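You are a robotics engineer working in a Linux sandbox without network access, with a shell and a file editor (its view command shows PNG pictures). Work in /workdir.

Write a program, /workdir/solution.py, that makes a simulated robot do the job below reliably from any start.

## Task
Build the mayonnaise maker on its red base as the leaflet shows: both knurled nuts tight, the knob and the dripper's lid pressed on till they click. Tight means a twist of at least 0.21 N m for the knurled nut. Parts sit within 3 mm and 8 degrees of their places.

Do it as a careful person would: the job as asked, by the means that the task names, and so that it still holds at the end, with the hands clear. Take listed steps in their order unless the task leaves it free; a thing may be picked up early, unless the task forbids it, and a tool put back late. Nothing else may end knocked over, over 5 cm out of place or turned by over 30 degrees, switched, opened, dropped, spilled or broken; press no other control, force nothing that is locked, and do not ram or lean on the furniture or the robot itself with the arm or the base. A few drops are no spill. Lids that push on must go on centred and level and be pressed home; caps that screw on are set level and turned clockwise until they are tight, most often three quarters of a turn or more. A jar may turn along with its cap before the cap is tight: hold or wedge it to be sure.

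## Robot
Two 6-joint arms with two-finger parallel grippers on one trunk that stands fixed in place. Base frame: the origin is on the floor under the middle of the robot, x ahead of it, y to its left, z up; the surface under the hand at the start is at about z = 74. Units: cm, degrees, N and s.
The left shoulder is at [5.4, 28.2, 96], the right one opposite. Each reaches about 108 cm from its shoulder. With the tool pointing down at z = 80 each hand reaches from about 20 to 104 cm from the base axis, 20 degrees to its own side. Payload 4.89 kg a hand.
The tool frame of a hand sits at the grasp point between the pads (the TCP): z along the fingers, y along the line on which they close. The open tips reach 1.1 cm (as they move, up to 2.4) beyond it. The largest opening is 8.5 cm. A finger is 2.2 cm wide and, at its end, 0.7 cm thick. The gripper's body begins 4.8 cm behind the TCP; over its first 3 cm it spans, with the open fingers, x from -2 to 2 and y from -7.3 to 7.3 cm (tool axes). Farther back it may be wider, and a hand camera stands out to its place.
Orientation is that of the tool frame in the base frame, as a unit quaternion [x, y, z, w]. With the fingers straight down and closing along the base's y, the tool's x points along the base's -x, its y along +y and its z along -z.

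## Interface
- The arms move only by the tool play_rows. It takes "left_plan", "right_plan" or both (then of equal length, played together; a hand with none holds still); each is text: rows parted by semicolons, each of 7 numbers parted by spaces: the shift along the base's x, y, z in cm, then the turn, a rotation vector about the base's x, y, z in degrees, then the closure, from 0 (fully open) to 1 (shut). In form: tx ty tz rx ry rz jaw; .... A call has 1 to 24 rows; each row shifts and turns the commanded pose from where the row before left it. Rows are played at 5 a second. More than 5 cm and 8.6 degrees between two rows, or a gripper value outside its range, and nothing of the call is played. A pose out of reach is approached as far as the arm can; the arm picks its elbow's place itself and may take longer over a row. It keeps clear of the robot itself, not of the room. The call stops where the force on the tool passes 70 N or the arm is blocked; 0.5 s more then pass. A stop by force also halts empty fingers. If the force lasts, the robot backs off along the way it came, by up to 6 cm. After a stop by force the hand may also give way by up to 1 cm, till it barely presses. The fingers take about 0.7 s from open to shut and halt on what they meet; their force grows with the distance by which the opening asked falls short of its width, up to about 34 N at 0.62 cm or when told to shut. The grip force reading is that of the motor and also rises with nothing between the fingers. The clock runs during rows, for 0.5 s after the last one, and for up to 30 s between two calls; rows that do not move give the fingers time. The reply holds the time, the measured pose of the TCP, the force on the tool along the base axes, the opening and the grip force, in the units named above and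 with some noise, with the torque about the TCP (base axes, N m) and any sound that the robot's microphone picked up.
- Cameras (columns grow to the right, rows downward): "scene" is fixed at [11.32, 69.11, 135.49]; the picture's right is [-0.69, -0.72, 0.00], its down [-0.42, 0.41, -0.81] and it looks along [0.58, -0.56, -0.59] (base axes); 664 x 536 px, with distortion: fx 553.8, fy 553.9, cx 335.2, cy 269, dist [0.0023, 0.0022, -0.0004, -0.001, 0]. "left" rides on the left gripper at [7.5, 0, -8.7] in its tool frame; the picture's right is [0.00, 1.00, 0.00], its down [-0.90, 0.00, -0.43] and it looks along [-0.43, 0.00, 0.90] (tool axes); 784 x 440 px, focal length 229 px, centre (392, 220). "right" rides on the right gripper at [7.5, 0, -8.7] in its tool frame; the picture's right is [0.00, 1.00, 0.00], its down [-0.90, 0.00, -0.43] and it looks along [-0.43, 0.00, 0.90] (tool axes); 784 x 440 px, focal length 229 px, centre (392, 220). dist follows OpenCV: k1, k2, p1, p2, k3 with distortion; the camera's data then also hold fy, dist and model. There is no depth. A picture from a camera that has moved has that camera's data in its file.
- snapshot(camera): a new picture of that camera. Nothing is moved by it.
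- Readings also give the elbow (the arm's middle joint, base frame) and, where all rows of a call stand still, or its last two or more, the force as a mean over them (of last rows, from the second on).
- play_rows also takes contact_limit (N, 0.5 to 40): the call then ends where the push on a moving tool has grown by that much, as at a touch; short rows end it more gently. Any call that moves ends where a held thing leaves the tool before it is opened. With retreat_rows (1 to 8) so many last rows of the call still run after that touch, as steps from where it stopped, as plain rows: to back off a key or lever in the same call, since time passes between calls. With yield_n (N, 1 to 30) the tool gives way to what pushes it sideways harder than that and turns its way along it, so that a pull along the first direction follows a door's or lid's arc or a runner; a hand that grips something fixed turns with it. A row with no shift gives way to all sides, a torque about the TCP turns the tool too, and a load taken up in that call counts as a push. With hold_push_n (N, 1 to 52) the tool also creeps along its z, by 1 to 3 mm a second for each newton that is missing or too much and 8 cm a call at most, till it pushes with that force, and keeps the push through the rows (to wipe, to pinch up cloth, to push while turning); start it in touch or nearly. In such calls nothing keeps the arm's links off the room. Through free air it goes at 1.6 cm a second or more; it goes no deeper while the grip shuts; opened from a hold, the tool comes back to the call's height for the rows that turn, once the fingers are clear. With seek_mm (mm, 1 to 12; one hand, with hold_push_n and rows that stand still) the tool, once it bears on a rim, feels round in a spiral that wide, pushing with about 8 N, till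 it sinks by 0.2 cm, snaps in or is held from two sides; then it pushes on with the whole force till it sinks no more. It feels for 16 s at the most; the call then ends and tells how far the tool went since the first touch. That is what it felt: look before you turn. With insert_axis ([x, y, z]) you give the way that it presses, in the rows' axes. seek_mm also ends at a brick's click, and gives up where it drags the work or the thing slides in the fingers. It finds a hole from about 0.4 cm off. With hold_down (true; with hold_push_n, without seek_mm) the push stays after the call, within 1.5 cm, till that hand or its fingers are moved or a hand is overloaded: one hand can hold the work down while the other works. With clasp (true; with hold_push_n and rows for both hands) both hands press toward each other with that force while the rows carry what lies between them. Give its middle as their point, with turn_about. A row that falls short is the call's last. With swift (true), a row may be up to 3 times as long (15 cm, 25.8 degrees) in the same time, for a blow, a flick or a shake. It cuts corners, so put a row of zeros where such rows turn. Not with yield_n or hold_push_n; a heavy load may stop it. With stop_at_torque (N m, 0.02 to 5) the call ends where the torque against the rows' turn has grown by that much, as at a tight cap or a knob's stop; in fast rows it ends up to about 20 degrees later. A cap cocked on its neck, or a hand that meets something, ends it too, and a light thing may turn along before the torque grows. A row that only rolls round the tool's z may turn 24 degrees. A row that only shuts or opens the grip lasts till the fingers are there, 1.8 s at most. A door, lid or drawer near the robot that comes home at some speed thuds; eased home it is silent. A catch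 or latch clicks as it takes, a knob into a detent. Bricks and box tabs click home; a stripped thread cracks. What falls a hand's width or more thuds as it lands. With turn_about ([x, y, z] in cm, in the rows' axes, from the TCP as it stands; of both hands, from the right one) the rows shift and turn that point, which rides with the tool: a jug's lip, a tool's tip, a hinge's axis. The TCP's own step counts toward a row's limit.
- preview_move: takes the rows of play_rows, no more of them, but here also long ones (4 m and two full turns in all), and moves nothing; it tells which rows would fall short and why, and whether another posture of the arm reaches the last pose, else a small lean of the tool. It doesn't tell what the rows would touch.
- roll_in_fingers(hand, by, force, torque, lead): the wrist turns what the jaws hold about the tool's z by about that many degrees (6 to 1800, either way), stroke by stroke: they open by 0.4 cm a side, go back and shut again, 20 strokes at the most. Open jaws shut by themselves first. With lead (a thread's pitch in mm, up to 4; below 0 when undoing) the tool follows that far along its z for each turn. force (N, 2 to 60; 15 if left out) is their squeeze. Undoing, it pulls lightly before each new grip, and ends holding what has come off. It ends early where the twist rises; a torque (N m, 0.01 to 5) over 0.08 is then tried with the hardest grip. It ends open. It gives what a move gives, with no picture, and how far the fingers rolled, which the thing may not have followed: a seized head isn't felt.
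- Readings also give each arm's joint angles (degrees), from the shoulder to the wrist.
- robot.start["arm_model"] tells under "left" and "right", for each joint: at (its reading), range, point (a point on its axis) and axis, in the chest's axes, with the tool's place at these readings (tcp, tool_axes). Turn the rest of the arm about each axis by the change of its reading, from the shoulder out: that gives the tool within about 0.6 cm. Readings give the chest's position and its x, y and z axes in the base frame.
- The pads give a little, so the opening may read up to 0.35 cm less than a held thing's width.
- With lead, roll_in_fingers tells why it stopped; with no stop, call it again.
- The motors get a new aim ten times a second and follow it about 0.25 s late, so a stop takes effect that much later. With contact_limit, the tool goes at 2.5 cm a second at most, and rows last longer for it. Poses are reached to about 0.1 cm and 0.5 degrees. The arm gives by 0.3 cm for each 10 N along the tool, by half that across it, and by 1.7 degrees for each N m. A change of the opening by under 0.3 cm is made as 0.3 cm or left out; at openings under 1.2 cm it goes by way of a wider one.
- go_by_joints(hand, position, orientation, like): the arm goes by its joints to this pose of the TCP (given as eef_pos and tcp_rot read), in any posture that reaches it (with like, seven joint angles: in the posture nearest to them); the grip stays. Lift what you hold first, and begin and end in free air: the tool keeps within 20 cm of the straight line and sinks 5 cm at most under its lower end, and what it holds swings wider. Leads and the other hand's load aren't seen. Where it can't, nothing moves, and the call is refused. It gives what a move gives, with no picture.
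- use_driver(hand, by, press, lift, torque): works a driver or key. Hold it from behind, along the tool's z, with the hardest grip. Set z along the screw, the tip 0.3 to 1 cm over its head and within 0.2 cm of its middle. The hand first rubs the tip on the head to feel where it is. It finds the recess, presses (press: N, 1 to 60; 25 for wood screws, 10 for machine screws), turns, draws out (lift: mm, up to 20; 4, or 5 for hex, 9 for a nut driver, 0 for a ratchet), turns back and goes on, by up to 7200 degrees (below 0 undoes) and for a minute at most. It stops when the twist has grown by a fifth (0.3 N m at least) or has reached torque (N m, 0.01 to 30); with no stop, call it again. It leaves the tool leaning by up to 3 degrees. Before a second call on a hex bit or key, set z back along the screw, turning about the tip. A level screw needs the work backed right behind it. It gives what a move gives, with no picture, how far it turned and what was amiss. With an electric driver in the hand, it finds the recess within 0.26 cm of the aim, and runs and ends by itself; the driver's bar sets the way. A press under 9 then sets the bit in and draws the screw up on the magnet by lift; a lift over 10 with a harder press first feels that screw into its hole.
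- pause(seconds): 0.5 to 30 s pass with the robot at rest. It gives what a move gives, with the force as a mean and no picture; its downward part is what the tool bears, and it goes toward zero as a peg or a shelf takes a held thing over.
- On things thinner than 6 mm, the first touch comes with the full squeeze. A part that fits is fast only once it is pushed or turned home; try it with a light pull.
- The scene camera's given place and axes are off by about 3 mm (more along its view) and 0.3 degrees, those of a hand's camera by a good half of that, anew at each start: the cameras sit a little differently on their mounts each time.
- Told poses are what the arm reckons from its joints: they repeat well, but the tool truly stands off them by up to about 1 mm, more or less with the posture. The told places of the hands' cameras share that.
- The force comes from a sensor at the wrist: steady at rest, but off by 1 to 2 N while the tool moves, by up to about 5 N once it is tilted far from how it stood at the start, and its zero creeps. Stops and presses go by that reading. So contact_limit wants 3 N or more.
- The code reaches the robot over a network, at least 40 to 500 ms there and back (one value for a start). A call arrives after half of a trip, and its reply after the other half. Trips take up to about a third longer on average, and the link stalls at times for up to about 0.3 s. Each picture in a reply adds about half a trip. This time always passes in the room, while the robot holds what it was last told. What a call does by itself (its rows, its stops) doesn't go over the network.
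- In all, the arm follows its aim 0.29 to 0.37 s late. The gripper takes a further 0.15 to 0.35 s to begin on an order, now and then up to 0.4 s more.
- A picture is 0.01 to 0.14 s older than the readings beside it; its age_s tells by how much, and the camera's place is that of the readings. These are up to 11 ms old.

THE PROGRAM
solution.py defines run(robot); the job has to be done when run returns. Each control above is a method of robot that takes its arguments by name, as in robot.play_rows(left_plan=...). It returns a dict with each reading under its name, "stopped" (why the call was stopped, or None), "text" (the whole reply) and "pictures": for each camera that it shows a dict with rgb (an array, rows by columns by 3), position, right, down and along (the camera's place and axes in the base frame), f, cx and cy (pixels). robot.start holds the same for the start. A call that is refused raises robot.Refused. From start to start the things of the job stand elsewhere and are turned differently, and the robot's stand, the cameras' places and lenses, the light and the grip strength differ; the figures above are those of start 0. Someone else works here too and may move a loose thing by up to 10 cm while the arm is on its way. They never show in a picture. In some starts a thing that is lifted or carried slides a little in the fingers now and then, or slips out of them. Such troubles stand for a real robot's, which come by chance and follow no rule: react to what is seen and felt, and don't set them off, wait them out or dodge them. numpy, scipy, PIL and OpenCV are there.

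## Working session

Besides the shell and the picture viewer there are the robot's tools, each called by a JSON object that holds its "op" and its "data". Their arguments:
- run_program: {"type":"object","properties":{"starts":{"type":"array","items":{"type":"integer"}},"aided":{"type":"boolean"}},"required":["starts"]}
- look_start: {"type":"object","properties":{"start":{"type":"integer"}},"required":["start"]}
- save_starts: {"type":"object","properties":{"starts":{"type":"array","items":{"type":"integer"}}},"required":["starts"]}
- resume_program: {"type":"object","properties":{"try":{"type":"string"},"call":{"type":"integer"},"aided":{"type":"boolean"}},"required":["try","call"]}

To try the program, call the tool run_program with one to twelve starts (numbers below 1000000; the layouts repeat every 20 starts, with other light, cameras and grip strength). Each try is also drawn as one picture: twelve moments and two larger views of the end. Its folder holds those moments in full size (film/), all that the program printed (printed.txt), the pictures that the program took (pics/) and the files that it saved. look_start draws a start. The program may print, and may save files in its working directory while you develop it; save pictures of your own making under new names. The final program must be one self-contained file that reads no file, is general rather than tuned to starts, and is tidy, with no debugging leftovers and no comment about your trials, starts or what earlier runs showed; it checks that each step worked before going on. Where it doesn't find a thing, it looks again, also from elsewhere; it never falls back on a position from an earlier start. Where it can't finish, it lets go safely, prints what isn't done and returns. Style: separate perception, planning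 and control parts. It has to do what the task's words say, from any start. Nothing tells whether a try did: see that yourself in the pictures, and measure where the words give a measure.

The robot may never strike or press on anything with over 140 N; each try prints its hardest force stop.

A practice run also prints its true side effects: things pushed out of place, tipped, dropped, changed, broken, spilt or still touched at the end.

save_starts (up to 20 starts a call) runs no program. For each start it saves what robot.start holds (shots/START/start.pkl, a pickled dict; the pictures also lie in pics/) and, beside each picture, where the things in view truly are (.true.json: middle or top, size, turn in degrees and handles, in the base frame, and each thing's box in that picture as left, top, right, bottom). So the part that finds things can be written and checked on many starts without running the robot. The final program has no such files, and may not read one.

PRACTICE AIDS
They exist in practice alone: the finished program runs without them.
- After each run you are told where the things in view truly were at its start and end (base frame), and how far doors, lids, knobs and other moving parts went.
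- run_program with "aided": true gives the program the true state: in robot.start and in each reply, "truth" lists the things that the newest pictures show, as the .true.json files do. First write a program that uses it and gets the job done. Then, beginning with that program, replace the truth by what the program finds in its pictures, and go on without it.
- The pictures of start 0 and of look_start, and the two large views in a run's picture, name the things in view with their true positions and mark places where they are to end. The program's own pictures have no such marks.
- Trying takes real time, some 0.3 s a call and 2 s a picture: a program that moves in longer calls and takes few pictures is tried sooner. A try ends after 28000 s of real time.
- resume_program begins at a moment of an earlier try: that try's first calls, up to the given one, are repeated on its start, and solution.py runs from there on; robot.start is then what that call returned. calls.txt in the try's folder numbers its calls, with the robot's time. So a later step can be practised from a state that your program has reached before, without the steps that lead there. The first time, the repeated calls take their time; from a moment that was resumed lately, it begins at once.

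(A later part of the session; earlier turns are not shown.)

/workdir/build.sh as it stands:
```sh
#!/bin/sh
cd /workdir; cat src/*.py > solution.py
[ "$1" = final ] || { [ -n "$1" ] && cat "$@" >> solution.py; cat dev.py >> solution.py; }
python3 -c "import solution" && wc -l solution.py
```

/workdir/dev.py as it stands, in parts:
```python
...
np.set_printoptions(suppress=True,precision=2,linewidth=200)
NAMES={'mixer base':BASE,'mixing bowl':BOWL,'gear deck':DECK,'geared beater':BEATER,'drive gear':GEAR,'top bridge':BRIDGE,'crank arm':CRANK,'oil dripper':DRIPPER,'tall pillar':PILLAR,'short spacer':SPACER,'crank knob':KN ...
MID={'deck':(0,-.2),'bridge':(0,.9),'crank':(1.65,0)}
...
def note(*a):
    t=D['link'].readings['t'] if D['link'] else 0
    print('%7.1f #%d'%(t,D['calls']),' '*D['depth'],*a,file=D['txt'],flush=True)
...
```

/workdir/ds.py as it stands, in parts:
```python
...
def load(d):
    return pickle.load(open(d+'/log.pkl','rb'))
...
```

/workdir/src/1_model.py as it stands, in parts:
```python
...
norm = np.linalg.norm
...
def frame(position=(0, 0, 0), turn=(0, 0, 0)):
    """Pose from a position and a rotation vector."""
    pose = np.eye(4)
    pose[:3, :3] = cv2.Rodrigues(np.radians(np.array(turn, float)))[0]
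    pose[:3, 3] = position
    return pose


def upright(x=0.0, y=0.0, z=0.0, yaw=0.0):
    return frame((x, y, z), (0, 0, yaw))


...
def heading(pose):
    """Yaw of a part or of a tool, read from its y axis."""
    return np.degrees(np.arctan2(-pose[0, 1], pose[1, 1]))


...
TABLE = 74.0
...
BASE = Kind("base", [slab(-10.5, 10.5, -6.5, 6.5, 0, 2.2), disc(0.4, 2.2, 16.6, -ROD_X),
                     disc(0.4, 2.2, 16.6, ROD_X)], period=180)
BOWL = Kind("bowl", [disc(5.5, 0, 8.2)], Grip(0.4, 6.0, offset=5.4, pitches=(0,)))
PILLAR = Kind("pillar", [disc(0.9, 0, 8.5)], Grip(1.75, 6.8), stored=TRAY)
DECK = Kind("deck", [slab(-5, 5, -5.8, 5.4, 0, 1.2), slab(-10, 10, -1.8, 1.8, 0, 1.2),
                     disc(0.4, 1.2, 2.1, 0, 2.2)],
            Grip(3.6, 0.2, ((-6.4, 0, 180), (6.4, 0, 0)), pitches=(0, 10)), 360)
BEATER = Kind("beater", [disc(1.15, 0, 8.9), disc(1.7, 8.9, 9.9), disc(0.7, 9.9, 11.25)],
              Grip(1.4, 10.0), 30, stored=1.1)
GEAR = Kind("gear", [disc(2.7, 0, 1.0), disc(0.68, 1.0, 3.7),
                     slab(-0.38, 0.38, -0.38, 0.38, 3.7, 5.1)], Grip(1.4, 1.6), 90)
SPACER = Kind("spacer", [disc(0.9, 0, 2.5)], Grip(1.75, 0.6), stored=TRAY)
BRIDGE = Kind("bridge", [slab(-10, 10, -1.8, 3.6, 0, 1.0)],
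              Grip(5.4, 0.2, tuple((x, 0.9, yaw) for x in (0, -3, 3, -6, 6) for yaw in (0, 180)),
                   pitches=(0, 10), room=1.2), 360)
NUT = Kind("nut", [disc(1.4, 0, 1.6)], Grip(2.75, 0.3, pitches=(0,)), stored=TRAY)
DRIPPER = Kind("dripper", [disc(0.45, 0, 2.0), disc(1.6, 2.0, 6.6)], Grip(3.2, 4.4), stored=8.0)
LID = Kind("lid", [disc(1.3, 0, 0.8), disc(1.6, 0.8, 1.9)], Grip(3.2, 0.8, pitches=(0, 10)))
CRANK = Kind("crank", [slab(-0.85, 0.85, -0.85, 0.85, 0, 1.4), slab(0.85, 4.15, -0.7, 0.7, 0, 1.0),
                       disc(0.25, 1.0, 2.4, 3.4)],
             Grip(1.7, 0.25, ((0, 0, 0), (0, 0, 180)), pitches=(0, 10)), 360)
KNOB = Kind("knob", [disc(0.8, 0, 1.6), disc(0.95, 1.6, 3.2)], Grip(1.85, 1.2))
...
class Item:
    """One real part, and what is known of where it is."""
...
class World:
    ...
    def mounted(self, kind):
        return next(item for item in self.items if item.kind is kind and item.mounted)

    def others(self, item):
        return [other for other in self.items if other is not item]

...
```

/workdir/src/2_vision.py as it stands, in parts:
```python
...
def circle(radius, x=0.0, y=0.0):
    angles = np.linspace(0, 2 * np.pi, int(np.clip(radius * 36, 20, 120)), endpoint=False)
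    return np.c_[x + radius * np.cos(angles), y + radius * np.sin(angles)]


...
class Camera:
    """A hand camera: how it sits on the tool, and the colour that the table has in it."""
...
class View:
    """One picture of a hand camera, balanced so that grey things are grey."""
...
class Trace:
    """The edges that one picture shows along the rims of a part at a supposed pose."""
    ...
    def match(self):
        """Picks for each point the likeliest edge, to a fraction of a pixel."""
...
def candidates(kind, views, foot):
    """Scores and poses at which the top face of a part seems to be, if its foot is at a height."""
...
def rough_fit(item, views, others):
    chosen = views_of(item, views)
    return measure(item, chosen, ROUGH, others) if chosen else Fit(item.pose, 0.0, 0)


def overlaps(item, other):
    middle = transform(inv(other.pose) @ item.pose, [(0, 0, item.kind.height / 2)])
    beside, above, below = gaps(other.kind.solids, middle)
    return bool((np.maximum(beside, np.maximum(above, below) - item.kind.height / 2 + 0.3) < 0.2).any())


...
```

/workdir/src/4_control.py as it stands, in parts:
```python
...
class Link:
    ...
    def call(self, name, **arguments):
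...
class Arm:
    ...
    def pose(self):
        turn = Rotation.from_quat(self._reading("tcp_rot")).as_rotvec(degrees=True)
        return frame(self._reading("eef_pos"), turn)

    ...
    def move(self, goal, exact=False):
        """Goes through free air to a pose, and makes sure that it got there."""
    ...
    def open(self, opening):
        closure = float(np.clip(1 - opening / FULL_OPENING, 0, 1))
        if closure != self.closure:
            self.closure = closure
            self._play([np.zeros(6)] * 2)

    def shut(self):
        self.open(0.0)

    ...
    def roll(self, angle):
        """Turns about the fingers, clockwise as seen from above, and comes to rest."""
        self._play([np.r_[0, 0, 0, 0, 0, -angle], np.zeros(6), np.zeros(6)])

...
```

```bash
cd /workdir && sed 's/  */ /g' runs/016_start23/notes.txt | cut -d' ' -f4- | cut -c1-150
```

```text
pause err [ 0.01 -0.03 0.01] [ 0.13 -0.09 0. ] [-0.174, 0.985, 0.001, 0.003]
pause err [ 0.01 -0.03 0. ] [ 0.13 -0.09 0. ] [-0.174, 0.985, 0.001, 0.003]
pause err [ 0.01 -0.03 0. ] [ 0.13 -0.09 0. ] [-0.174, 0.985, 0.001, 0.003]
zeros err [ 0.01 -0.03 0. ] [ 0.13 -0.09 0. ] [-0.174, 0.985, 0.001, 0.003]
zeros err [ 0.01 -0.03 0.01] [ 0.13 -0.09 0. ] [-0.174, 0.985, 0.001, 0.003]
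zeros err [ 0.01 -0.03 0. ] [ 0.13 -0.09 0. ] [-0.174, 0.985, 0.001, 0.003]
step [0.01 0.02 0.01] went [0. 0. 0.01] [0. 0. 0.] cum [ 0. -0.05 0. ] [ 0.13 -0.09 0. ]
step [-0.03 0.02 0.01] went [0. 0. 0.] [0. 0. 0.] cum [ 0.03 -0.06 -0.01] [ 0.13 -0.09 0. ]
step [-0.01 0.01 0.01] went [0. 0. 0.] [0. 0. 0.] cum [ 0.04 -0.08 -0.01] [ 0.13 -0.09 0. ]
step [0.01 0. 0.01] went [0. 0. 0.] [0. 0. 0.] cum [ 0.03 -0.08 -0.02] [ 0.13 -0.09 0. ]
step [-0.01 -0. -0.01] went [0. 0. 0.] [0. 0. 0.] cum [ 0.05 -0.07 -0.01] [ 0.13 -0.09 0. ]
step [ 0.01 0. -0.01] went [0. 0. 0.] [0. 0. 0.] cum [ 0.04 -0.07 -0.01] [ 0.13 -0.09 0. ]
pause err [ 0.04 -0.07 -0.02] [ 0.13 -0.09 0. ] [-0.174, 0.985, 0.001, 0.003]
step [-0.04 -0.01 0. ] went [0. 0. 0.01] [0. 0. 0.] cum [ 0.08 -0.06 -0.01] [ 0.13 -0.09 0. ]
step [-0.01 0.06 0.05] went [-0.07 0.04 0.13] [0. 0. 0.] cum [ 0.02 -0.09 0.07] [ 0.13 -0.09 0. ]
step [-0.14 -0.09 -0.01] went [-0.1 -0.07 -0.01] [0. 0. 0.] cum [ 0.06 -0.06 0.07] [ 0.13 -0.09 0. ]
step [-0.02 0.01 0.01] went [ 0.01 -0.01 0.01] [0. 0. 0.] cum [ 0.09 -0.08 0.07] [ 0.13 -0.09 0. ]
step [ 0.11 -0.06 -0.02] went [ 0.06 -0.02 0.01] [0. 0. 0.] cum [ 0.04 -0.05 0.1 ] [ 0.13 -0.09 0. ]
step [0.1 0.03 0.03] went [ 0.09 -0.01 -0.02] [0. 0. 0.] cum [ 0.03 -0.09 0.04] [ 0.13 -0.09 0. ]
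pause err [ 0.03 -0.09 0.04] [ 0.13 -0.09 0. ] [-0.174, 0.985, 0.001, 0.003]
step [-0.05 -0.16 0.02] went [-0.02 -0.11 0.01] [0. 0. 0.] cum [ 0.06 -0.03 0.04] [ 0.13 -0.09 0. ]
step [ 0.01 -0.12 -0.07] went [ 0.01 -0.11 -0.1 ] [0. 0. 0.] cum [ 0.06 -0.02 0.01] [ 0.13 -0.09 0. ]
step [-0.01 -0.09 -0.01] went [-0.03 -0.09 -0.02] [0. 0. 0.] cum [ 0.04 -0.02 -0. ] [ 0.13 -0.09 0. ]
step [ 0.01 0. -0.05] went [0. 0. 0.] [0. 0. 0.] cum [ 0.03 -0.02 0.05] [ 0.13 -0.09 0. ]
step [0.06 0.09 0.03] went [0.11 0.08 0. ] [0. 0. 0.] cum [ 0.08 -0.03 0.01] [ 0.13 -0.09 0. ]
step [-0.08 0.07 -0.05] went [-0.09 0.01 0.02] [0. 0. 0.] cum [ 0.07 -0.09 0.08] [ 0.13 -0.09 0. ]
pause err [ 0.07 -0.09 0.07] [ 0.13 -0.09 0. ] [-0.174, 0.985, 0.001, 0.003]
step [ 0.26 -0.32 0.27] went [ 0.26 -0.24 0.2 ] [0. 0. 0.] cum [ 0.07 -0.01 0. ] [ 0.13 -0.09 0. ]
step [-0.01 -0.37 -0.09] went [ 0.01 -0.42 -0.1 ] [0. 0. 0.] cum [ 0.08 -0.06 -0.01] [ 0.13 -0.09 0. ]
step [ 0.02 0.08 -0.29] went [ 0.02 0.1 -0.2 ] [0. 0. 0.] cum [ 0.08 -0.04 0.09] [ 0.13 -0.09 0. ]
step [-0.33 0.06 -0.14] went [-0.38 0.05 -0.19] [0. 0. 0.] cum [ 0.04 -0.05 0.04] [ 0.13 -0.09 0. ]
step [ 0.07 0.23 -0.49] went [ 0.02 0.2 -0.53] [0. 0. 0.] cum [-0.01 -0.08 0. ] [ 0.13 -0.09 0. ]
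step [ 0.08 0.37 -0.09] went [ 0.1 0.43 -0.07] [0. 0. 0.] cum [ 0.01 -0.01 0.02] [ 0.13 -0.09 0. ]
pause err [ 0.01 -0.02 0.03] [ 0.13 -0.09 0. ] [-0.174, 0.985, 0.001, 0.003]
step [-1.22 1.13 0.38] went [-1.21 1.14 0.43] [0. 0. 0.] cum [ 0.02 -0.01 0.08] [ 0.13 -0.09 0. ]
step [ 1.34 -0.52 -2.22] went [ 1.4 -0.6 -2.27] [-0.11 -0.02 -0.11] cum [ 0.07 -0.09 0.04] [ 0.02 -0.11 -0.11]
step [-0.17 -0.67 1.16] went [-0.18 -0.58 1.16] [-0. -0. 0.11] cum [ 0.06 -0.01 0.03] [ 0.02 -0.11 -0. ]
step [ 0.29 -2.45 -1.79] went [ 0.25 -2.52 -1.76] [-0. 0. -0.] cum [ 0.02 -0.08 0.07] [ 0.02 -0.11 -0. ]
step [ 1.33 1.02 -0.96] went [ 1.38 1.03 -1.01] [-0.15 0.21 -0.11] cum [ 0.07 -0.07 0.02] [-0.13 0.09 -0.11]
step [-0. 0.67 0.7 ] went [-0.04 0.7 0.72] [0.11 0.02 0. ] cum [ 0.03 -0.04 0.03] [-0.02 0.11 -0.11]
pause err [ 0.03 -0.04 0.03] [-0.02 0.11 -0.11] [-0.173, 0.985, 0.0, 0.001]
turn [ 0.18 0.05 -0.02] went [0. 0. 0.] [-0. 0. 0.] cum [ 0.03 -0.04 0.03] [-0.19 0.06 -0.09]
turn [-0.05 0.21 -0.45] went [0. 0.01 0.01] [ 0.05 0.36 -0.34] cum [ 0.03 -0.03 0.04] [-0.09 0.21 0.02]
turn [-0.03 0.01 -0.29] went [0. 0. 0.] [ 0. -0. 0.] cum [ 0.03 -0.03 0.04] [-0.06 0.2 0.3 ]
turn [ 0.07 -0.13 0.17] went [0. 0. 0.] [ 0. -0. 0.] cum [ 0.03 -0.03 0.04] [-0.13 0.33 0.13]
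turn [-0.03 0.13 0.24] went [0. 0. 0.] [ 0. -0. 0.] cum [ 0.03 -0.03 0.04] [-0.1 0.2 -0.11]
turn [ 0.08 -0.18 -0.3 ] went [0. 0. 0.] [ 0. -0. 0.] cum [ 0.03 -0.03 0.04] [-0.18 0.38 0.19]
```

```bash
cd /workdir && grep -il "thud" runs/*/printed.txt runs/*/notes.txt 2>/dev/null; grep -i -n "thud" runs/*/printed.txt runs/*/notes.txt 2>/dev/null | cut -c1-200 | head -20; echo; n=$(grep -n thud runs/015_start23/notes.txt | head -1 | cut -d: -f1); sed -n "$((n-12)),$((n+6))p" runs/015_start23/notes.txt | sed 's/  */ /g' | cut -c1-170; for d in runs/006* runs/013*; do echo $d $(tail -1 $d/calls.txt); done
```

```text
runs/015_start23/notes.txt
runs/015_start23/notes.txt:325:  929.7 #615   heard: thud

 898.3 #592 -> True foot -0.13
 901.8 #594 inspect
 904.2 #597 fit bridge LEANING [156] sup 0.87 n 117 moved [-0.02 -0.04 0.11] [-4.1 -0. 0. ] err [-0.02 0.02 0.03] 0.0 tilt 4
 904.2 #597 ===== 10 nut
 904.2 #597 approach
 908.4 #599 fit nut ROUGH [157] sup 0.95 n 69 moved [-0.07 -0.1 -0.03] [ 0. -0. 0.] err [0.01 0.02 0.03] 0.0 tilt 0
 913.9 #603 fit nut CLOSE [157, 158] sup 0.87 n 138 moved [ 0. -0.04 -0.07] [ 0. -0. -0.] err [ 0.01 -0.02 -0.03] 0.0 tilt 0
 918.2 #606 inexact [-0.11 -0.04 0.03] [-0. 0.23 0.03]
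 920.0 #608 fit nut CLOSE [157, 158, 159] sup 0.83 n 207 moved [ 0.01 -0. -0.03] [ 0. -0. -0.] err [ 0.02 -0.02 -0.06] 0.0 tilt 0
 924.3 #611 inexact [ 0.05 -0.02 0.04] [-0.34 -0.46 0.03]
 924.3 #611 -> left pitch 0 yaw 1 -> -89
 925.8 #613 fit nut GRIPPED [160] sup 0.80 n 61 moved [-0.01 -0.04 0. ] [ 0. -0. 0.] err [ 0.01 -0.06 -0.06] 0.0 tilt 0
 929.7 #615 heard: thud
 929.7 #615 STOPPED play_rows stopped in row 6 (left hand): the held thing left the tool; the commanded pose is now the measured one
 929.7 #615 SETBACK stopped in row 6 (left hand): the held thing left the tool; the commanded pose is now the measured one
 929.7 #615 clear_hand
 929.7 #615 survey
 952.4 #630 stock base[ 61.7 11.6 74.1 -88.8] dripper[ 85.2 -17.3 82.2 -0. ] nut[ 66.6 -13.8 75.1 2.3] lid[79.9 26.2 74.1 -0. ] crank[ 52.4 -9.2 73.8 -81.8] nut[48.2 2.9 
 952.4 #630 ===== 10 nut
runs/006_start0 180 221.0 s snapshot
runs/006_start2 180 238.8 s snapshot
runs/006_start5 90 154.3 s snapshot
runs/006_start9 90 149.1 s snapshot
runs/013_start21 181 264.2 s play_rows
runs/013_start22 354 538.6 s play_rows
runs/013_start23 566 955.5 s play_rows
runs/013_start24 172 263.5 s play_rows
runs/013_start25 350 575.0 s play_rows
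runs/013_start26 170 266.9 s play_rows
runs/013_start27 100 156.2 s snapshot
runs/013_start28 166 304.6 s play_rows
runs/013_start29 530 869.6 s play_rows
runs/013_start30 170 285.8 s play_rows
runs/013_start31 202 325.9 s play_rows
runs/013_start32 371 530.0 s play_rows
```

```bash
cd /workdir && for d in runs/006* runs/013* runs/014*; do echo "$d: $(grep -c '' $d/printed.txt) $(grep -i -m2 -E 'left the tool|slip|lost|drop' $d/printed.txt | cut -c1-160 | tr '\n' '|') LAST: $(tail -1 $d/printed.txt | cut -c1-130)"; done; ls runs/013_start21
```

```text
runs/006_start0: 90  LAST: lag [ 21.81 -12.63 -12.67] chest axes: [[1.0, 0.0, 0.0], [0.0, 1.0, 0.0], [0.0, 0.0, 1.0]]
runs/006_start2: 111  LAST: MOVED {'name': 'knurled nut', 'centre': [67.0, -15.3, 76.0], 'size': [2.8, 2.8, 1.6], 'yaw': -86.0, 'tilt': 0, 'foot_top_z': [75.2
runs/006_start5: 0  LAST: 
runs/006_start9: 0  LAST: 
runs/013_start21: 26   SLIP lifted bowl tool [-0.   -0.07  0.36] world [ 0.01 -0.07 -0.36] tilt 0 yaw -2.0002093952634965 w 0.47 []|  SLIP lifted pillar tool [ 0.3  -0.    1.05] world [ 0.07  0.   -1.09] tilt 1 yaw -1.0222626853537662 w 1.8 []| LAST: heard []
runs/013_start22: 45   SLIP stuck spacer tool [ 0.07  0.02 -0.13] world [-0.07 -0.02  0.13] tilt 2 yaw -7.0 w 1.69 []|  SLIP backed spacer tool [-0.05 -0.05  0.04] world [ 0.07 -0.01 -0.04] tilt 2 yaw -0.14494005424127465 w 1.69 []| LAST: heard []
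runs/013_start23: 57   SLIP lifted gear tool [-0.02 -0.01  0.33] world [ 0.02  0.01 -0.33] tilt 0 yaw -0.00018225708087982184 w 1.36 []| LAST: heard ['heard: snap', 'heard: snap']
runs/013_start24: 22  LAST: heard []
runs/013_start25: 43   SLIP down gear tool [ 0.05 -0.02  0.07] world [-0.05 -0.02 -0.07] tilt 2 yaw 0.8757258418790883 w 1.39 []| LAST: heard []
runs/013_start26: 22  LAST: heard []
runs/013_start27: 16 SETBACK stopped in row 5 (right hand): the held thing left the tool; the commanded pose is now the measured one _elbow: [26.31, -36.49, 132.91]|stopped in row 5 (right hand): the held thing left the tool; the commanded pose is now the measured one []| LAST: heard []
runs/013_start28: 22  LAST: heard []
runs/013_start29: 59  LAST: heard ['heard: snap']
runs/013_start30: 24  LAST: heard []
runs/013_start31: 27  LAST: heard []
runs/013_start32: 48   SLIP target beater tool [ 0.06 -0.05  0.32] world [ 0.03 -0.04 -0.33] tilt 0 yaw -0.008866659272342758 w 1.35 []| LAST: heard []
runs/014_start31: 17  LAST: 14 [62.16  3.21 85.8 ] [-0.  0. -0.] [ 0.5 -0.9  0.1] [0.09 0.11 0.12] 
calls.txt
film
film.png
log.pkl
pics
printed.txt
solution.py
```

```bash
cd /workdir && cat runs/013_start27/printed.txt | cut -c1-220; grep -h -i -E "SLIP|MOVED" runs/006_start2/printed.txt | cut -c1-200 | head; python3 - <<'EOF'
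import pickle,numpy as np
L=pickle.load(open('runs/013_start27/log.pkl','rb'))
for e in L[-4:]:
    print(e['tag'],e['pose'][:3,3].round(1),[(t['name'],t['centre'],t['tilt']) for t in e['truth'] if 'pillar' in t['name']])
L=pickle.load(open('runs/015_start23/log.pkl','rb'))['log']
for e in L[159:163]:
    print(e['tag'],e['call'],e['pose'][:3,3].round(1),[(t['centre'],t['tilt']) for t in e['truth'] if 'nut' in t['name']])
EOF
```

```text
cal unreachable right (-3, 10, 106)
['base', 'bowl', 'deck', 'beater', 'beater', 'gear', 'bridge', 'crank', 'dripper', 'pillar', 'spacer', 'pillar', 'spacer', 'knob', 'lid', 'nut']
== bowl left t 69.6 pitch 0 yaw 3 -> -21 at 
MOVED at hover bowl [74.6 40.8 74. ] {'name': 'mixing bowl', 'centre': [78.8, 36.0, 78.1], 'size': [11.2, 11.0, 8.2], 'yaw': -101.0, 'tilt': 0, 'foot_top_z': [74.0, 82.2]}
== bowl left t 82.3 pitch 0 yaw 4 -> -21 at 
  foot 0.00
  done [-0.  0.  0.] yaw -44 tilt 0
== pillar right t 132.0 pitch 20 yaw 3 -> 69 at 
SETBACK stopped in row 5 (right hand): the held thing left the tool; the commanded pose is now the measured one _elbow: [26.31, -36.49, 132.91]
right joints allow a turn about the tool's z of: [160.0, -180.0]
chest position: [0.01, -0.0, 96.01]
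chest axes: [[1.0, 0.0, 0.0], [0.0, 1.0, 0.0], [0.0, 0.0, 1.0]]
stopped in row 5 (right hand): the held thing left the tool; the commanded pose is now the measured one []
[]
[{'name': 'tall pillar', 'centre': [69.8, -15.2, 79.4], 'size': [1.8, 1.8, 8.5], 'yaw': -110.0, 'tilt': 0, 'foot_top_z': [75.2, 83.7]}, {'name': 'tall pillar', 'centre': [68.8, -20.1, 79.4], 'size': [1.8, 1.8, 8.5], 'yaw
heard []
MOVED {'name': 'gear deck', 'centre': [50.1, 35.6, 75.0], 'size': [20.0, 11.2, 2.1], 'yaw': -123.0, 'tilt': 0, 'foot_top_z': [74.0, 76.1]} {'name': 'gear deck', 'centre': [44.8, 43.3, 75.0], 'size': [
MOVED {'name': 'knurled nut', 'centre': [66.4, -7.3, 76.0], 'size': [2.8, 2.8, 1.6], 'yaw': -86.0, 'tilt': 0, 'foot_top_z': [75.2, 76.8]} {'name': 'knurled nut', 'centre': [67.0, -15.3, 76.0], 'size':
MOVED {'name': 'knurled nut', 'centre': [67.0, -15.3, 76.0], 'size': [2.8, 2.8, 1.6], 'yaw': -86.0, 'tilt': 0, 'foot_top_z': [75.2, 76.8]} {'name': 'knurled nut', 'centre': [66.4, -7.3, 76.0], 'size':
MOVED {'name': 'knurled nut', 'centre': [66.4, -7.3, 76.0], 'size': [2.8, 2.8, 1.6], 'yaw': -86.0, 'tilt': 0, 'foot_top_z': [75.2, 76.8]} {'name': 'knurled nut', 'centre': [67.0, -15.3, 76.0], 'size':
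MOVED {'name': 'knurled nut', 'centre': [67.0, -15.3, 76.0], 'size': [2.8, 2.8, 1.6], 'yaw': -86.0, 'tilt': 0, 'foot_top_z': [75.2, 76.8]} {'name': 'knurled nut', 'centre': [66.4, -7.3, 76.0], 'size':
MOVED {'name': 'knurled nut', 'centre': [66.4, -7.3, 76.0], 'size': [2.8, 2.8, 1.6], 'yaw': -86.0, 'tilt': 0, 'foot_top_z': [75.2, 76.8]} {'name': 'knurled nut', 'centre': [67.0, -15.3, 76.0], 'size':
MOVED {'name': 'knurled nut', 'centre': [67.0, -15.3, 76.0], 'size': [2.8, 2.8, 1.6], 'yaw': -86.0, 'tilt': 0, 'foot_top_z': [75.2, 76.8]} {'name': 'knurled nut', 'centre': [66.4, -7.3, 76.0], 'size':
MOVED {'name': 'knurled nut', 'centre': [66.4, -7.3, 76.0], 'size': [2.8, 2.8, 1.6], 'yaw': -86.0, 'tilt': 0, 'foot_top_z': [75.2, 76.8]} {'name': 'knurled nut', 'centre': [67.0, -15.3, 76.0], 'size':
MOVED {'name': 'knurled nut', 'centre': [67.0, -15.3, 76.0], 'size': [2.8, 2.8, 1.6], 'yaw': -86.0, 'tilt': 0, 'foot_top_z': [75.2, 76.8]} {'name': 'knurled nut', 'centre': [66.4, -7.3, 76.0], 'size':
MOVED {'name': 'knurled nut', 'centre': [66.4, -7.3, 76.0], 'size': [2.8, 2.8, 1.6], 'yaw': -86.0, 'tilt': 0, 'foot_top_z': [75.2, 76.8]} {'name': 'knurled nut', 'centre': [67.0, -15.3, 76.0], 'size':
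around [ 69.  -15.2  84.6] [('tall pillar', [69.8, -15.2, 79.4], 0), ('tall pillar', [68.8, -20.1, 79.4], 0)]
gripped [ 69.  -15.2  84.6] [('tall pillar', [69.8, -15.2, 79.4], 0), ('tall pillar', [68.8, -20.1, 79.4], 0)]
after setback [ 69.  -15.2  87. ] [('tall pillar', [69.8, -15.2, 79.4], 0), ('tall pillar', [68.8, -20.1, 79.4], 0)]
after setback [ 69.  -15.2  98. ] [('tall pillar', [69.8, -15.2, 79.4], 0), ('tall pillar', [68.8, -20.1, 79.4], 0)]
approach 608 [66.9 -5.9 77.8] [([66.8, -5.9, 76.0], 0)]
pick 613 [66.9 -5.9 77.8] [([66.8, -5.9, 76.0], 0)]
survey 618 [ 55.4  32.  101.3] [([48.1, 2.8, 74.8], 180)]
survey 620 [ 73.6  32.  101.3] [([48.1, 2.8, 74.8], 180)]
```

View /workdir/runs/013_start27/film.png

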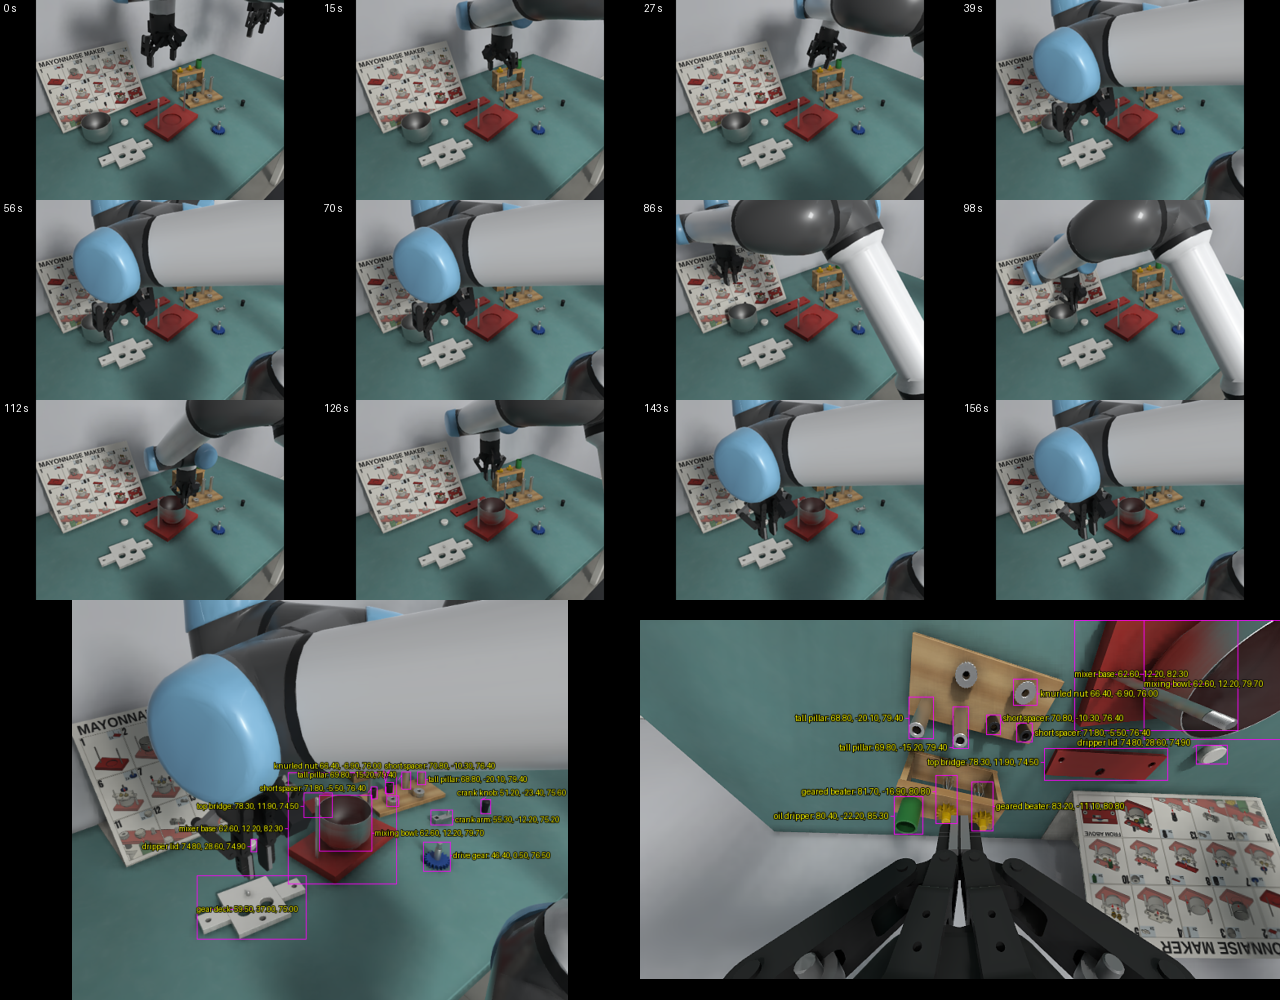

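```bash
cd /workdir && cat > rp.py <<'EOF'
"""replay helper: from rp import *; R=Run('runs/..')"""
import pickle,glob,os,sys,time
for f in sorted(glob.glob('/workdir/src/*.py')): exec(open(f).read())
np.set_printoptions(suppress=True,precision=2,linewidth=200)
NAMES={'mixer base':BASE,'mixing bowl':BOWL,'gear deck':DECK,'geared beater':BEATER,'drive gear':GEAR,'top bridge':BRIDGE,'crank arm':CRANK,'oil dripper':DRIPPER,'tall pillar':PILLAR,'short spacer':SPACER,'crank knob':KNOB,'dripper lid':LID,'knurled nut':NUT}
KINDS={k.name:k for k in list(globals().values()) if isinstance(k,Kind)}
MID={'deck':(0,-.2),'bridge':(0,.9),'crank':(1.65,0)}
def tpose(t):
    k=NAMES[t['name']];m=MID.get(k.name,(0,0))
    return upright(*t['centre'][:2],t['foot_top_z'][0] if t['tilt']<1 else t['centre'][2]-k.height/2,t['yaw'])@frame((-m[0],-m[1],0))
class Run:
    def __init__(s,d):
        s.d=d;P=pickle.load(open(d+'/log.pkl','rb'));s.log=P['log'];s.states=P['states'] or {}
        s.final={e['side']:e for e in s.log};s.files=sorted((f for f in glob.glob(d+'/pics/*.png') if not os.path.basename(f).startswith('000_')),key=lambda f:int(os.path.basename(f).split('_')[0]))
    def rgb(s,i):
        e=s.log[i];f='%s/pics/%03d_%s.png'%(s.d,e['call'],e['side'])
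        return cv2.imread(f)[...,::-1]
    def view(s,i,final=True):
        e=s.log[i];c=s.final[e['side']] if final else e
        v=View(Camera(c['mount'],c['table'],True),dict(e['pic'],rgb=s.rgb(i)),e['pose'][:3,3],e['opening']);v.index=i;return v
    def things(s,i): return [Item(NAMES[t['name']],tpose(t)) for t in s.log[i]['truth'] if t['name'] in NAMES]
    def idx(s,tag): return [i for i,e in enumerate(s.log) if e['tag']==tag]
    def world(s,i):
        S=s.states[max(c for c in s.states if c<=s.log[i]['call'])]
        return World([Item(KINDS[n],np.array(p),m) for n,p,m in S['items']],[Item(KINDS[n],np.array(p)) for n,p in S['fix']])
def overlay(v,kind,pose,blockers=(),S=400,txt='',pad=1.25):
    tr=Trace(v,kind,pose,2,[Item(kind,pose),*blockers]).match();px=tr.pixels
    if len(px)==0: return np.zeros((S,S,3),np.uint8)
    c=(px.min(0)+px.max(0))/2;h=max((px.max(0)-px.min(0)).max()/2*pad,22);s=S/2/h
    M=np.array([[s,0,S/2-c[0]*s],[0,s,S/2-c[1]*s]]);im=cv2.warpAffine(np.clip(v.rgb[...,::-1]*100,0,255).astype(np.uint8),M,(S,S),flags=cv2.INTER_CUBIC)
    for p,q,w in zip(px,tr.found,tr.weight):
        a=((p-c)*s+S/2);b=((q-c)*s+S/2)
        cv2.circle(im,tuple((a*8).astype(int)),8,(255,0,255),-1,cv2.LINE_AA,3)
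        if w>.1: cv2.circle(im,tuple((b*8).astype(int)),10,(0,255,0) if w>.5 else (0,200,255),-1,cv2.LINE_AA,3)
    cv2.putText(im,txt,(4,14),0,.5,(0,255,255),1);return im
def save(ims,n=3,name='v/a.png'):
    while len(ims)%n: ims.append(np.zeros_like(ims[0]))
    if os.path.exists(name): os.remove(name)
    cv2.imwrite(name,np.vstack([np.hstack(ims[i:i+n]) for i in range(0,len(ims),n)]))
EOF
cat > t_tmp.py <<'EOF'
from rp import *
R=Run('runs/015_start23');print(R.idx('survey')[:8],R.log[0]['call'],R.files[:2])
V=[R.view(i) for i in R.idx('survey')[:6]];W=R.world(20)
known=[i for i in W.items if i.kind is not SPACER]
for kind in SPACER,KNOB:
  for foot in {TABLE+kind.stored,TABLE}:
    for sc,p in candidates(kind,V,foot):
        it=Item(kind,p);f=rough_fit(it,V,known);print(kind.name,foot,'%.2f'%sc,p[:3,3],any(overlaps(it,o) for o in known),'%.2f'%f.support,f.count,f.pose[:3,3])
import re
for l in open(R.d+'/notes.txt'):
    if 'fit base' in l: print(re.sub(' +',' ',l)[:90].rstrip())
EOF
python3 t_tmp.py
```

```text
[0, 1, 2, 10, 11, 12, 54, 55] 3 ['runs/015_start23/pics/003_left.png', 'runs/015_start23/pics/006_left.png'][ WARN:0@0.463] global loadsave.cpp:275 findDecoder imread_('runs/015_start23/pics/005_left.png'): can't open/read file: check file path/integrity
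Traceback (most recent call last):
  File "/workdir/t_tmp.py", line 3, in <module>
    V=[R.view(i) for i in R.idx('survey')[:6]];W=R.world(20)
       ~~~~~~^^^
  File "/workdir/rp.py", line 20, in view
    v=View(Camera(c['mount'],c['table'],True),dict(e['pic'],rgb=s.rgb(i)),e['pose'][:3,3],e['opening']);v.index=i;return v
                                                                ~~~~~^^^
  File "/workdir/rp.py", line 17, in rgb
    return cv2.imread(f)[...,::-1]
           ~~~~~~~~~~~~~^^^^^^^^^^
TypeError: 'NoneType' object is not subscriptable
```

```bash
cd /workdir && ls runs/015_start23/pics/*.png | xargs -n1 basename | head -40 | tr '\n' ' '; ls runs/015_start23/pics/*.png | wc -l; cat runs/015_start23/pics/003_left.json | head -c 900; du -sh runs/015_start23; df -h /workdir | tail -1; python3 -c "
import pickle;L=pickle.load(open('runs/015_start23/log.pkl','rb'))['log'];print(len(L),[(e['call'],e['side']) for e in L[:12]])"
```

```text
000_left.png 000_right.png 000_scene.png 003_left.png 006_left.png 008_left.png 010_left.png 013_left.png 016_left.png 018_left.png 021_left.png 023_left.png 025_left.png 029_right.png 031_right.png 034_right.png 036_right.png 039_right.png 042_right.png 044_right.png 047_right.png 049_right.png 053_left.png 058_left.png 064_left.png 070_left.png 074_left.png 077_left.png 080_left.png 092_left.png 095_left.png 099_left.png 1001_right.png 1003_right.png 1005_right.png 1008_left.png 1010_left.png 1012_left.png 1014_left.png 1016_left.png 277
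{"position": [48.01, 31.93, 109.88], "right": [0.002, 1.0, -0.0011], "down": [0.9029, -0.0013, 0.43], "along": [0.43, -0.0018, -0.9029], "f": 228.7, "cx": 392.0, "cy": 220.0, "age_s": 0.031}134M	runs/015_start23
/dev/vda        252G  3.1G   79G   4% /
274 [(3, 'left'), (5, 'left'), (7, 'left'), (9, 'left'), (11, 'left'), (13, 'left'), (15, 'left'), (17, 'left'), (19, 'left'), (21, 'left'), (24, 'right'), (26, 'right')]xargs: basename: terminated by signal 13
```

```bash
cd /workdir && python3 - <<'EOF'
s=open('rp.py').read()
s=s.replace("""        e=s.log[i];f='%s/pics/%03d_%s.png'%(s.d,e['call'],e['side'])
        return cv2.imread(f)[...,::-1]""","""        return cv2.imread(s.files[i-len(s.log)])[...,::-1]""")
open('rp.py','w').write(s)
EOF
python3 t_tmp.py
```

```text
[0, 1, 2, 10, 11, 12, 54, 55] 3 ['runs/015_start23/pics/003_left.png', 'runs/015_start23/pics/006_left.png']
spacer 74.0 0.69 [72.  -3.6 74. ] False 0.15 64 [72.46 -3.22 74.03]
spacer 74.0 0.69 [ 54.8 -23.6  74. ] False 0.70 64 [ 54.72 -23.74  74.16]
spacer 74.0 0.67 [72.  -8.6 74. ] False 0.12 64 [72.23 -8.41 74.02]
spacer 74.0 0.62 [57.8 38.4 74. ] True 0.48 33 [57.89 38.56 73.98]
spacer 74.0 0.59 [58. 34. 74.] True 0.47 33 [57.98 34.18 73.97]
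spacer 74.0 0.40 [61.8 42.2 74. ] False 0.00 41 [61.89 42.45 74.  ]
spacer 74.0 0.36 [87.6 33.  74. ] False 0.07 64 [87.74 33.18 74.  ]
spacer 74.0 0.36 [75.4 46.4 74. ] False 0.14 16 [75.52 46.41 74.01]
spacer 75.2 0.66 [71.6 -8.6 75.2] False 0.67 64 [71.73 -8.59 75.27]
spacer 75.2 0.66 [71.8 -3.6 75.2] False 0.52 64 [71.92 -3.62 75.27]
spacer 75.2 0.60 [ 54.8 -23.2  75.2] False 0.47 64 [ 54.79 -23.42  75.04]
spacer 75.2 0.41 [58.4 38.2 75.2] True 0.11 64 [58.22 38.37 75.19]
spacer 75.2 0.40 [87.  33.2 75.2] False 0.12 64 [87.02 32.82 75.21]
spacer 75.2 0.38 [58.6 34.2 75.2] True 0.06 64 [58.37 34.05 75.2 ]
spacer 75.2 0.37 [75.8 46.  75.2] False 0.00 2 [75.8  45.94 75.2 ]
spacer 75.2 0.34 [78.2 46.  75.2] False 0.00 0 [78.2 46.  75.2]
knob 74.0 0.67 [72.  -3.6 74. ] False 0.17 57 [72.3  -3.34 73.99]
knob 74.0 0.64 [71.8 -8.6 74. ] False 0.17 55 [72.05 -8.46 74.  ]
knob 74.0 0.64 [ 54.6 -23.4  74. ] False 0.93 57 [ 54.72 -23.6   74.  ]
knob 74.0 0.49 [58.  38.2 74. ] True 0.68 28 [58.14 38.5  74.  ]
knob 74.0 0.47 [58. 34. 74.] True 0.04 37 [58.22 34.07 73.99]
knob 74.0 0.34 [76.8 46.4 74. ] False 0.00 0 [76.8 46.4 74. ]
knob 74.0 0.33 [61.8 42.2 74. ] False 0.00 40 [62.02 42.35 73.99]
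knob 74.0 0.32 [81.4 26.8 74. ] True 0.01 44 [81.51 26.97 74.  ]
 8.8 #7 fit base ROUGH [2, 1] sup 0.81 n 396 moved [ 0.15 -0.19 -0.22] [-0. -0. -0.8] err
 29.6 #21 fit base ROUGH [5, 4] sup 0.58 n 372 moved [-0.06 -0.07 -0.04] [-0. 0. 0.1] err
 40.3 #28 fit base ROUGH [2, 1] sup 0.81 n 396 moved [-0.03 0. 0.07] [-0. -0. -0.] err [-0
 59.7 #40 fit base ROUGH [15, 14] sup 0.89 n 377 moved [0.03 0.14 0.05] [ 0. -0. -0.1] err
 106.8 #63 fit base CLOSE [24] sup 0.91 n 181 moved [-0.04 -0.11 -0.1 ] [ 0. -0. 0.] err [
 156.7 #96 fit base CLOSE [32] sup 0.77 n 150 moved [-0.02 -0.02 0.13] [ 0. -0. 0.] err [-
 203.9 #129 fit base CLOSE [40] sup 0.93 n 61 moved [0.03 0.05 0.04] [ 0. -0. -0.] err [-0
 253.1 #164 fit base CLOSE [49] sup 0.80 n 56 moved [-0.04 0.01 -0.07] [ 0. -0. -0.2] err
 256.5 #166 fit base CLOSE [49, 50] sup 0.49 n 118 moved [ 0.02 -0.08 -0.06] [0. 0. 0.] er
 261.9 #169 fit base CLOSE [49, 50, 51] sup 0.42 n 253 moved [ 0.04 0.01 -0.03] [-0. -0. 0
 265.8 #171 fit base CLOSE [49, 50, 51, 52] sup 0.50 n 382 moved [ 0.03 -0.08 -0.04] [-0.
 351.4 #218 fit base CLOSE [65] sup 0.83 n 58 moved [ 0.01 0.01 -0.05] [-0. 0. -0.] err [-
 354.9 #220 fit base CLOSE [65, 66] sup 0.54 n 118 moved [ 0.01 -0.06 -0.06] [0. 0. 0.] er
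 582.4 #371 fit base CLOSE [99] sup 0.92 n 69 moved [-0.04 0.09 -0.05] [ 0. 0. -0.] err [-
 630.6 #406 fit base CLOSE [107] sup 0.72 n 111 moved [ 0.06 0.03 -0. ] [0. 0. 0.] err [0.
 832.4 #546 fit base CLOSE [145] sup 0.74 n 111 moved [ 0.02 -0.01 -0.02] [ 0. 0. -0.] err
 881.5 #581 fit base CLOSE [153] sup 0.81 n 115 moved [-0.07 -0.03 0.06] [-0. -0. 0.1] err
 885.0 #583 fit base CLOSE [153, 154] sup 0.63 n 232 moved [-0.05 -0.13 0.07] [0. 0. 0.1]
 981.9 #651 fit base CLOSE [172] sup 0.88 n 44 moved [-0.13 0.06 -0.14] [ 0. 0. -0.4] err
 1226.5 #710 fit base CLOSE [184] sup 0.77 n 47 moved [0.1 0.02 0. ] [-0. -0. 0.8] err [-0
```

```bash
cd /workdir && cat > t_tmp.py <<'EOF'
from rp import *
R=Run('runs/015_start23');ims=[]
for i in 49,50,51,66,154,184:
    v=R.view(i);W=R.world(i);b=W.mounted(BASE)
    ims.append(overlay(v,BASE,b.pose,[o for o in W.others(b) if o.mounted],txt=str(i),S=420))
save(ims)
EOF
python3 t_tmp.py
```

```text
(no output)
```

View /workdir/v/a.png

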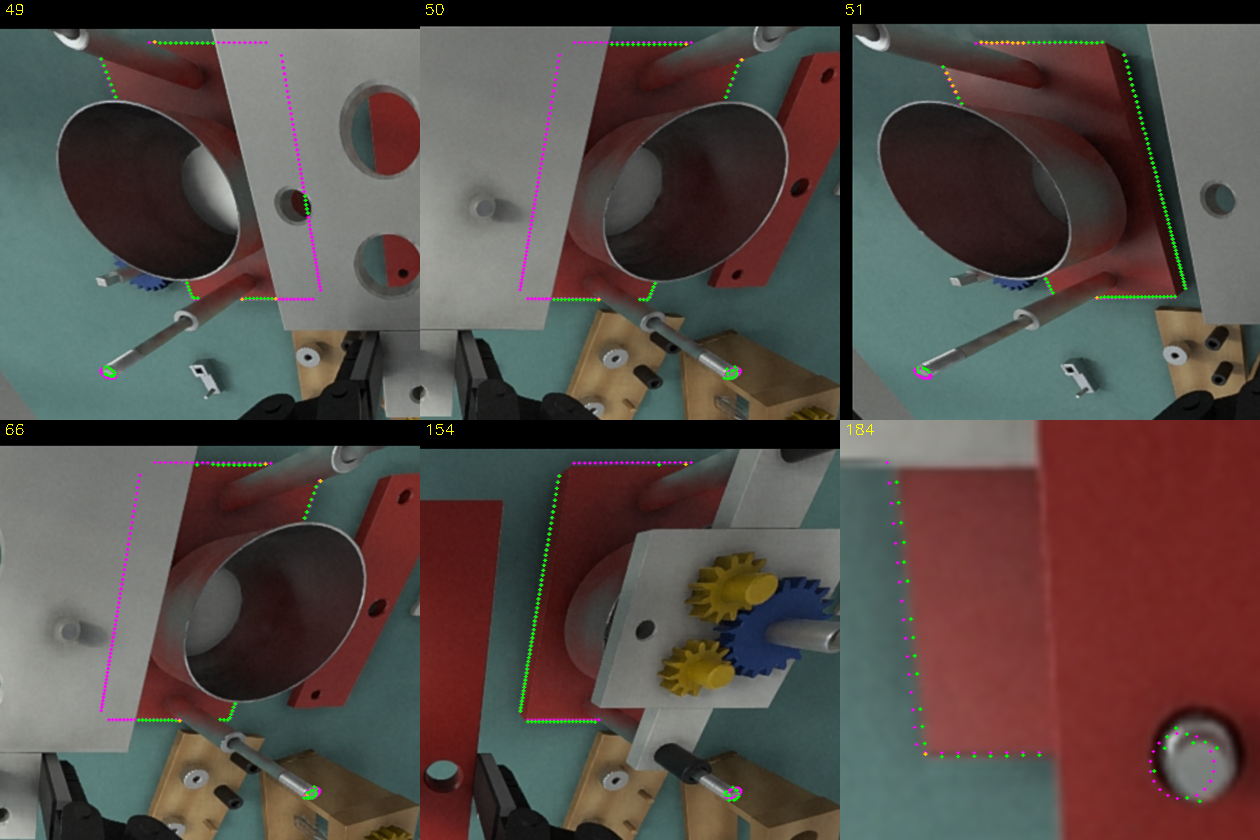

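```bash
cd /workdir && grep -n -E "=====|tighten|roll" runs/015_start23/notes.txt | sed 's/  */ /g' | awk -F: '$1>330' | cut -c1-420 | head -16
```

```text
331: 952.4 #630 ===== 10 nut
352: 996.0 #662 tighten
359: 1086.5 #678 roll None | t: 1086.5 / left_eef_pos: [61.49, 20.17, 91.93] / left_tcp_rot: [0.982, 0.19, -0.002, -0.007] / left_contact_force: [-0.2, 0.0, 0.3] / left_mean force: [-0.14, -0.02, 0.41] / left_wrist_torque: [-0.01, -0.06, -0.02] / left_width: 4.12 / left_finger_force: 0.1 / left_joint angles: [8.8, 20.0, 0.0, 100.2, 119.7, 90.6 z 91.93
361: 1156.1 #682 roll None | t: 1156.1 / left_eef_pos: [61.49, 20.18, 91.77] / left_tcp_rot: [0.981, 0.195, 0.003, -0.001] / left_contact_force: [-0.3, 0.1, 0.4] / left_mean force: [-0.19, -0.02, 0.52] / left_wrist_torque: [-0.01, -0.06, -0.03] / left_width: 4.12 / left_finger_force: 0.1 / left_joint angles: [8.6, 19.7, 0.0, 101.2, 121.2, 90.2 z 91.77
362: 1195.7 #686 roll the twist at the wrist rose to the torque asked for | t: 1195.7 / left_eef_pos: [61.45, 20.17, 91.95] / left_tcp_rot: [0.198, 0.98, 0.004, 0.001] / left_contact_force: [0.0, 0.0, 0.4] / left_mean force: [-0.01, -0.02, 0.33] / left_wrist_torque: [-0.03, 0.0, -0.01] / left_width: 4.15 / left_finger_force: 0.1 / left_joint angles: [8.7, 19.6, 0.0, 100.9, 120.7, 90.5, -14 z 91.95
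365: 1200.1 #690 ===== 11 nut
383: 1238.5 #720 tighten
390: 1326.2 #736 roll None | t: 1326.2 / left_eef_pos: [61.93, 3.16, 92.65] / left_tcp_rot: [0.998, 0.055, 0.005, -0.001] / left_contact_force: [-0.1, 0.3, -0.2] / left_mean force: [-0.15, 0.39, 0.02] / left_wrist_torque: [-0.04, -0.01, -0.04] / left_width: 4.12 / left_finger_force: 0.1 / left_joint angles: [23.5, 29.5, 0.0, 85.0, 114.9, 90.3, z 92.65
391: 1390.1 #737 roll None | t: 1390.1 / left_eef_pos: [61.83, 3.18, 92.5] / left_tcp_rot: [0.998, 0.059, 0.003, 0.008] / left_contact_force: [-0.1, 0.4, 0.3] / left_mean force: [-0.14, 0.35, 0.3] / left_wrist_torque: [-0.06, -0.01, -0.02] / left_width: 4.12 / left_finger_force: 0.0 / left_joint angles: [23.2, 29.2, 0.0, 85.7, 115.6, 89.4, -15 z 92.5
392: 1426.4 #738 roll the twist at the wrist rose to the torque asked for | t: 1426.4 / left_eef_pos: [61.87, 3.18, 92.41] / left_tcp_rot: [-0.135, 0.991, -0.004, 0.005] / left_contact_force: [0.3, 0.5, 0.6] / left_mean force: [0.16, 0.81, 0.49] / left_wrist_torque: [-0.09, 0.02, 0.0] / left_width: 4.15 / left_finger_force: 0.1 / left_joint angles: [23.4, 29.3, 0.0, 85.7, 115.8, 89.8, 38.9 z 92.41
395: 1429.7 #741 ===== 12 dripper
414: 1481.0 #776 ===== 13 lid
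440: 1547.8 #822 ===== 14 crank
461: 1595.1 #859 ===== 15 knob
466: 1617.3 #874 ===== 15 knob
471: 1655.2 #901 ===== 15 knob
```

```bash
cd /workdir && cat > e2.py <<'EOF'
def EXPERIMENT(b):
    a=b.arms['left'];a.closure=1-a.opening/8.5
    def nut():
        r=b.link.call('snapshot',camera='left');T=[t for t in r['truth'] if 'nut' in t['name']]
        t=min(T,key=lambda t:norm(np.array(t['centre'])-a.pose[:3,3]));B=[t for t in r['truth'] if 'base' in t['name']]
        return t['centre'],t['yaw'],[x['yaw'] for x in B],{k:v for k,v in t.items() if k not in('name','centre','yaw','size','tilt','foot_top_z','box')}
    def extra(r): return [l for l in r['text'].splitlines() if not l.startswith(('left_','right_','chest','t:','left joints','right joints'))]
    def own():
        z=a.twist;a.shut();note('shut',a.opening,a.link.readings['left_finger_force'],'zero',z,a.twist,a.force,nut())
        out=[]
        for k in range(14):
            a.roll(1.0 if k<8 else 3.0);out.append((round(heading(a.pose),1),round(a.twist-z,2),nut()[1]))
        note(out);a.open(4.1);note('open',a.twist,nut());a.move(a.pose@upright(yaw=-26))
    note(nut());own()
    for T in .27,.33,.4,.6:
        t0=b.link.readings['t']
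        r=b.link.call('roll_in_fingers',hand='left',by=120,force=15,torque=T,lead=1.25);a.closure=1-a.opening/8.5
        note(T,extra(r),nut(),b.link.readings['t']-t0)
    own()
EOF
./build.sh e2.py
```

```text
1533 solution.py
```

{"op": "resume_program", "data": {"try": "015_start23", "call": 738, "aided": true}}

```text
start 23: the program ran to its end; ended at 1531 s after 75 calls; force stops 0; side effects: none; picture: runs/017_start23/film.png
truly, at the start (base frame, cm): mixer base middle [61.7, 11.7, 82.3], turned -89.0 degrees; mixing bowl middle [75.5, 39.5, 78.1], turned -80.0 degrees; gear deck middle [59.0, 36.5, 75.0], turned -88.0 degrees; geared beater middle [80.2, -7.1, 80.8], turned -64.0 degrees; geared beater middle [82.8, -12.5, 80.8], turned -64.0 degrees; drive gear middle [50.0, 3.9, 76.5], turned -99.0 degrees; top bridge middle [78.1, 12.5, 74.5], turned -86.0 degrees; crank arm middle [52.5, -11.0, 75.2], turned -82.0 degrees; oil dripper middle [85.3, -17.4, 85.3], turned -64.0 degrees; tall pillar middle [71.5, -13.6, 79.4], turned -92.0 degrees; short spacer middle [71.9, -3.6, 76.4], turned -92.0 degrees; tall pillar middle [71.3, -18.6, 79.4], turned -92.0 degrees; short spacer middle [71.7, -8.6, 76.4], turned -92.0 degrees; crank knob middle [54.7, -23.8, 75.6], turned -109.0 degrees; dripper lid middle [79.9, 26.2, 74.9], turned -81.0 degrees; knurled nut middle [66.8, -5.9, 76.0], turned -92.0 degrees
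truly, at the end (base frame, cm): mixer base middle [61.7, 11.7, 82.3], turned -89.0 degrees; mixing bowl middle [61.8, 11.7, 79.7], turned -109.0 degrees; gear deck middle [61.5, 11.6, 85.7], turned -89.0 degrees; geared beater middle [60.4, 13.8, 82.7], turned -65.0 degrees; geared beater middle [60.5, 9.4, 82.7], turned 18.0 degrees; drive gear middle [63.8, 11.7, 88.4], turned -90.0 degrees; top bridge middle [62.5, 11.6, 88.9], turned -88.0 degrees; crank arm middle [52.5, -11.0, 75.2], turned -82.0 degrees; oil dripper middle [85.3, -17.4, 85.3], turned -64.0 degrees; short spacer middle [61.8, 3.2, 87.1], turned -62.0 degrees; tall pillar middle [61.8, 3.2, 80.4], turned -126.0 degrees; crank knob middle [59.1, -18.5, 74.9], turned -47.0 degrees; dripper lid middle [79.9, 26.2, 74.9], turned -81.0 degrees; knurled nut middle [61.5, 20.2, 90.2], turned -67.0 degrees; knurled nut middle [61.8, 3.2, 90.2], turned 177.0 degrees; peg board middle [69.1, -11.0, 75.5], turned -92.0 degrees
```

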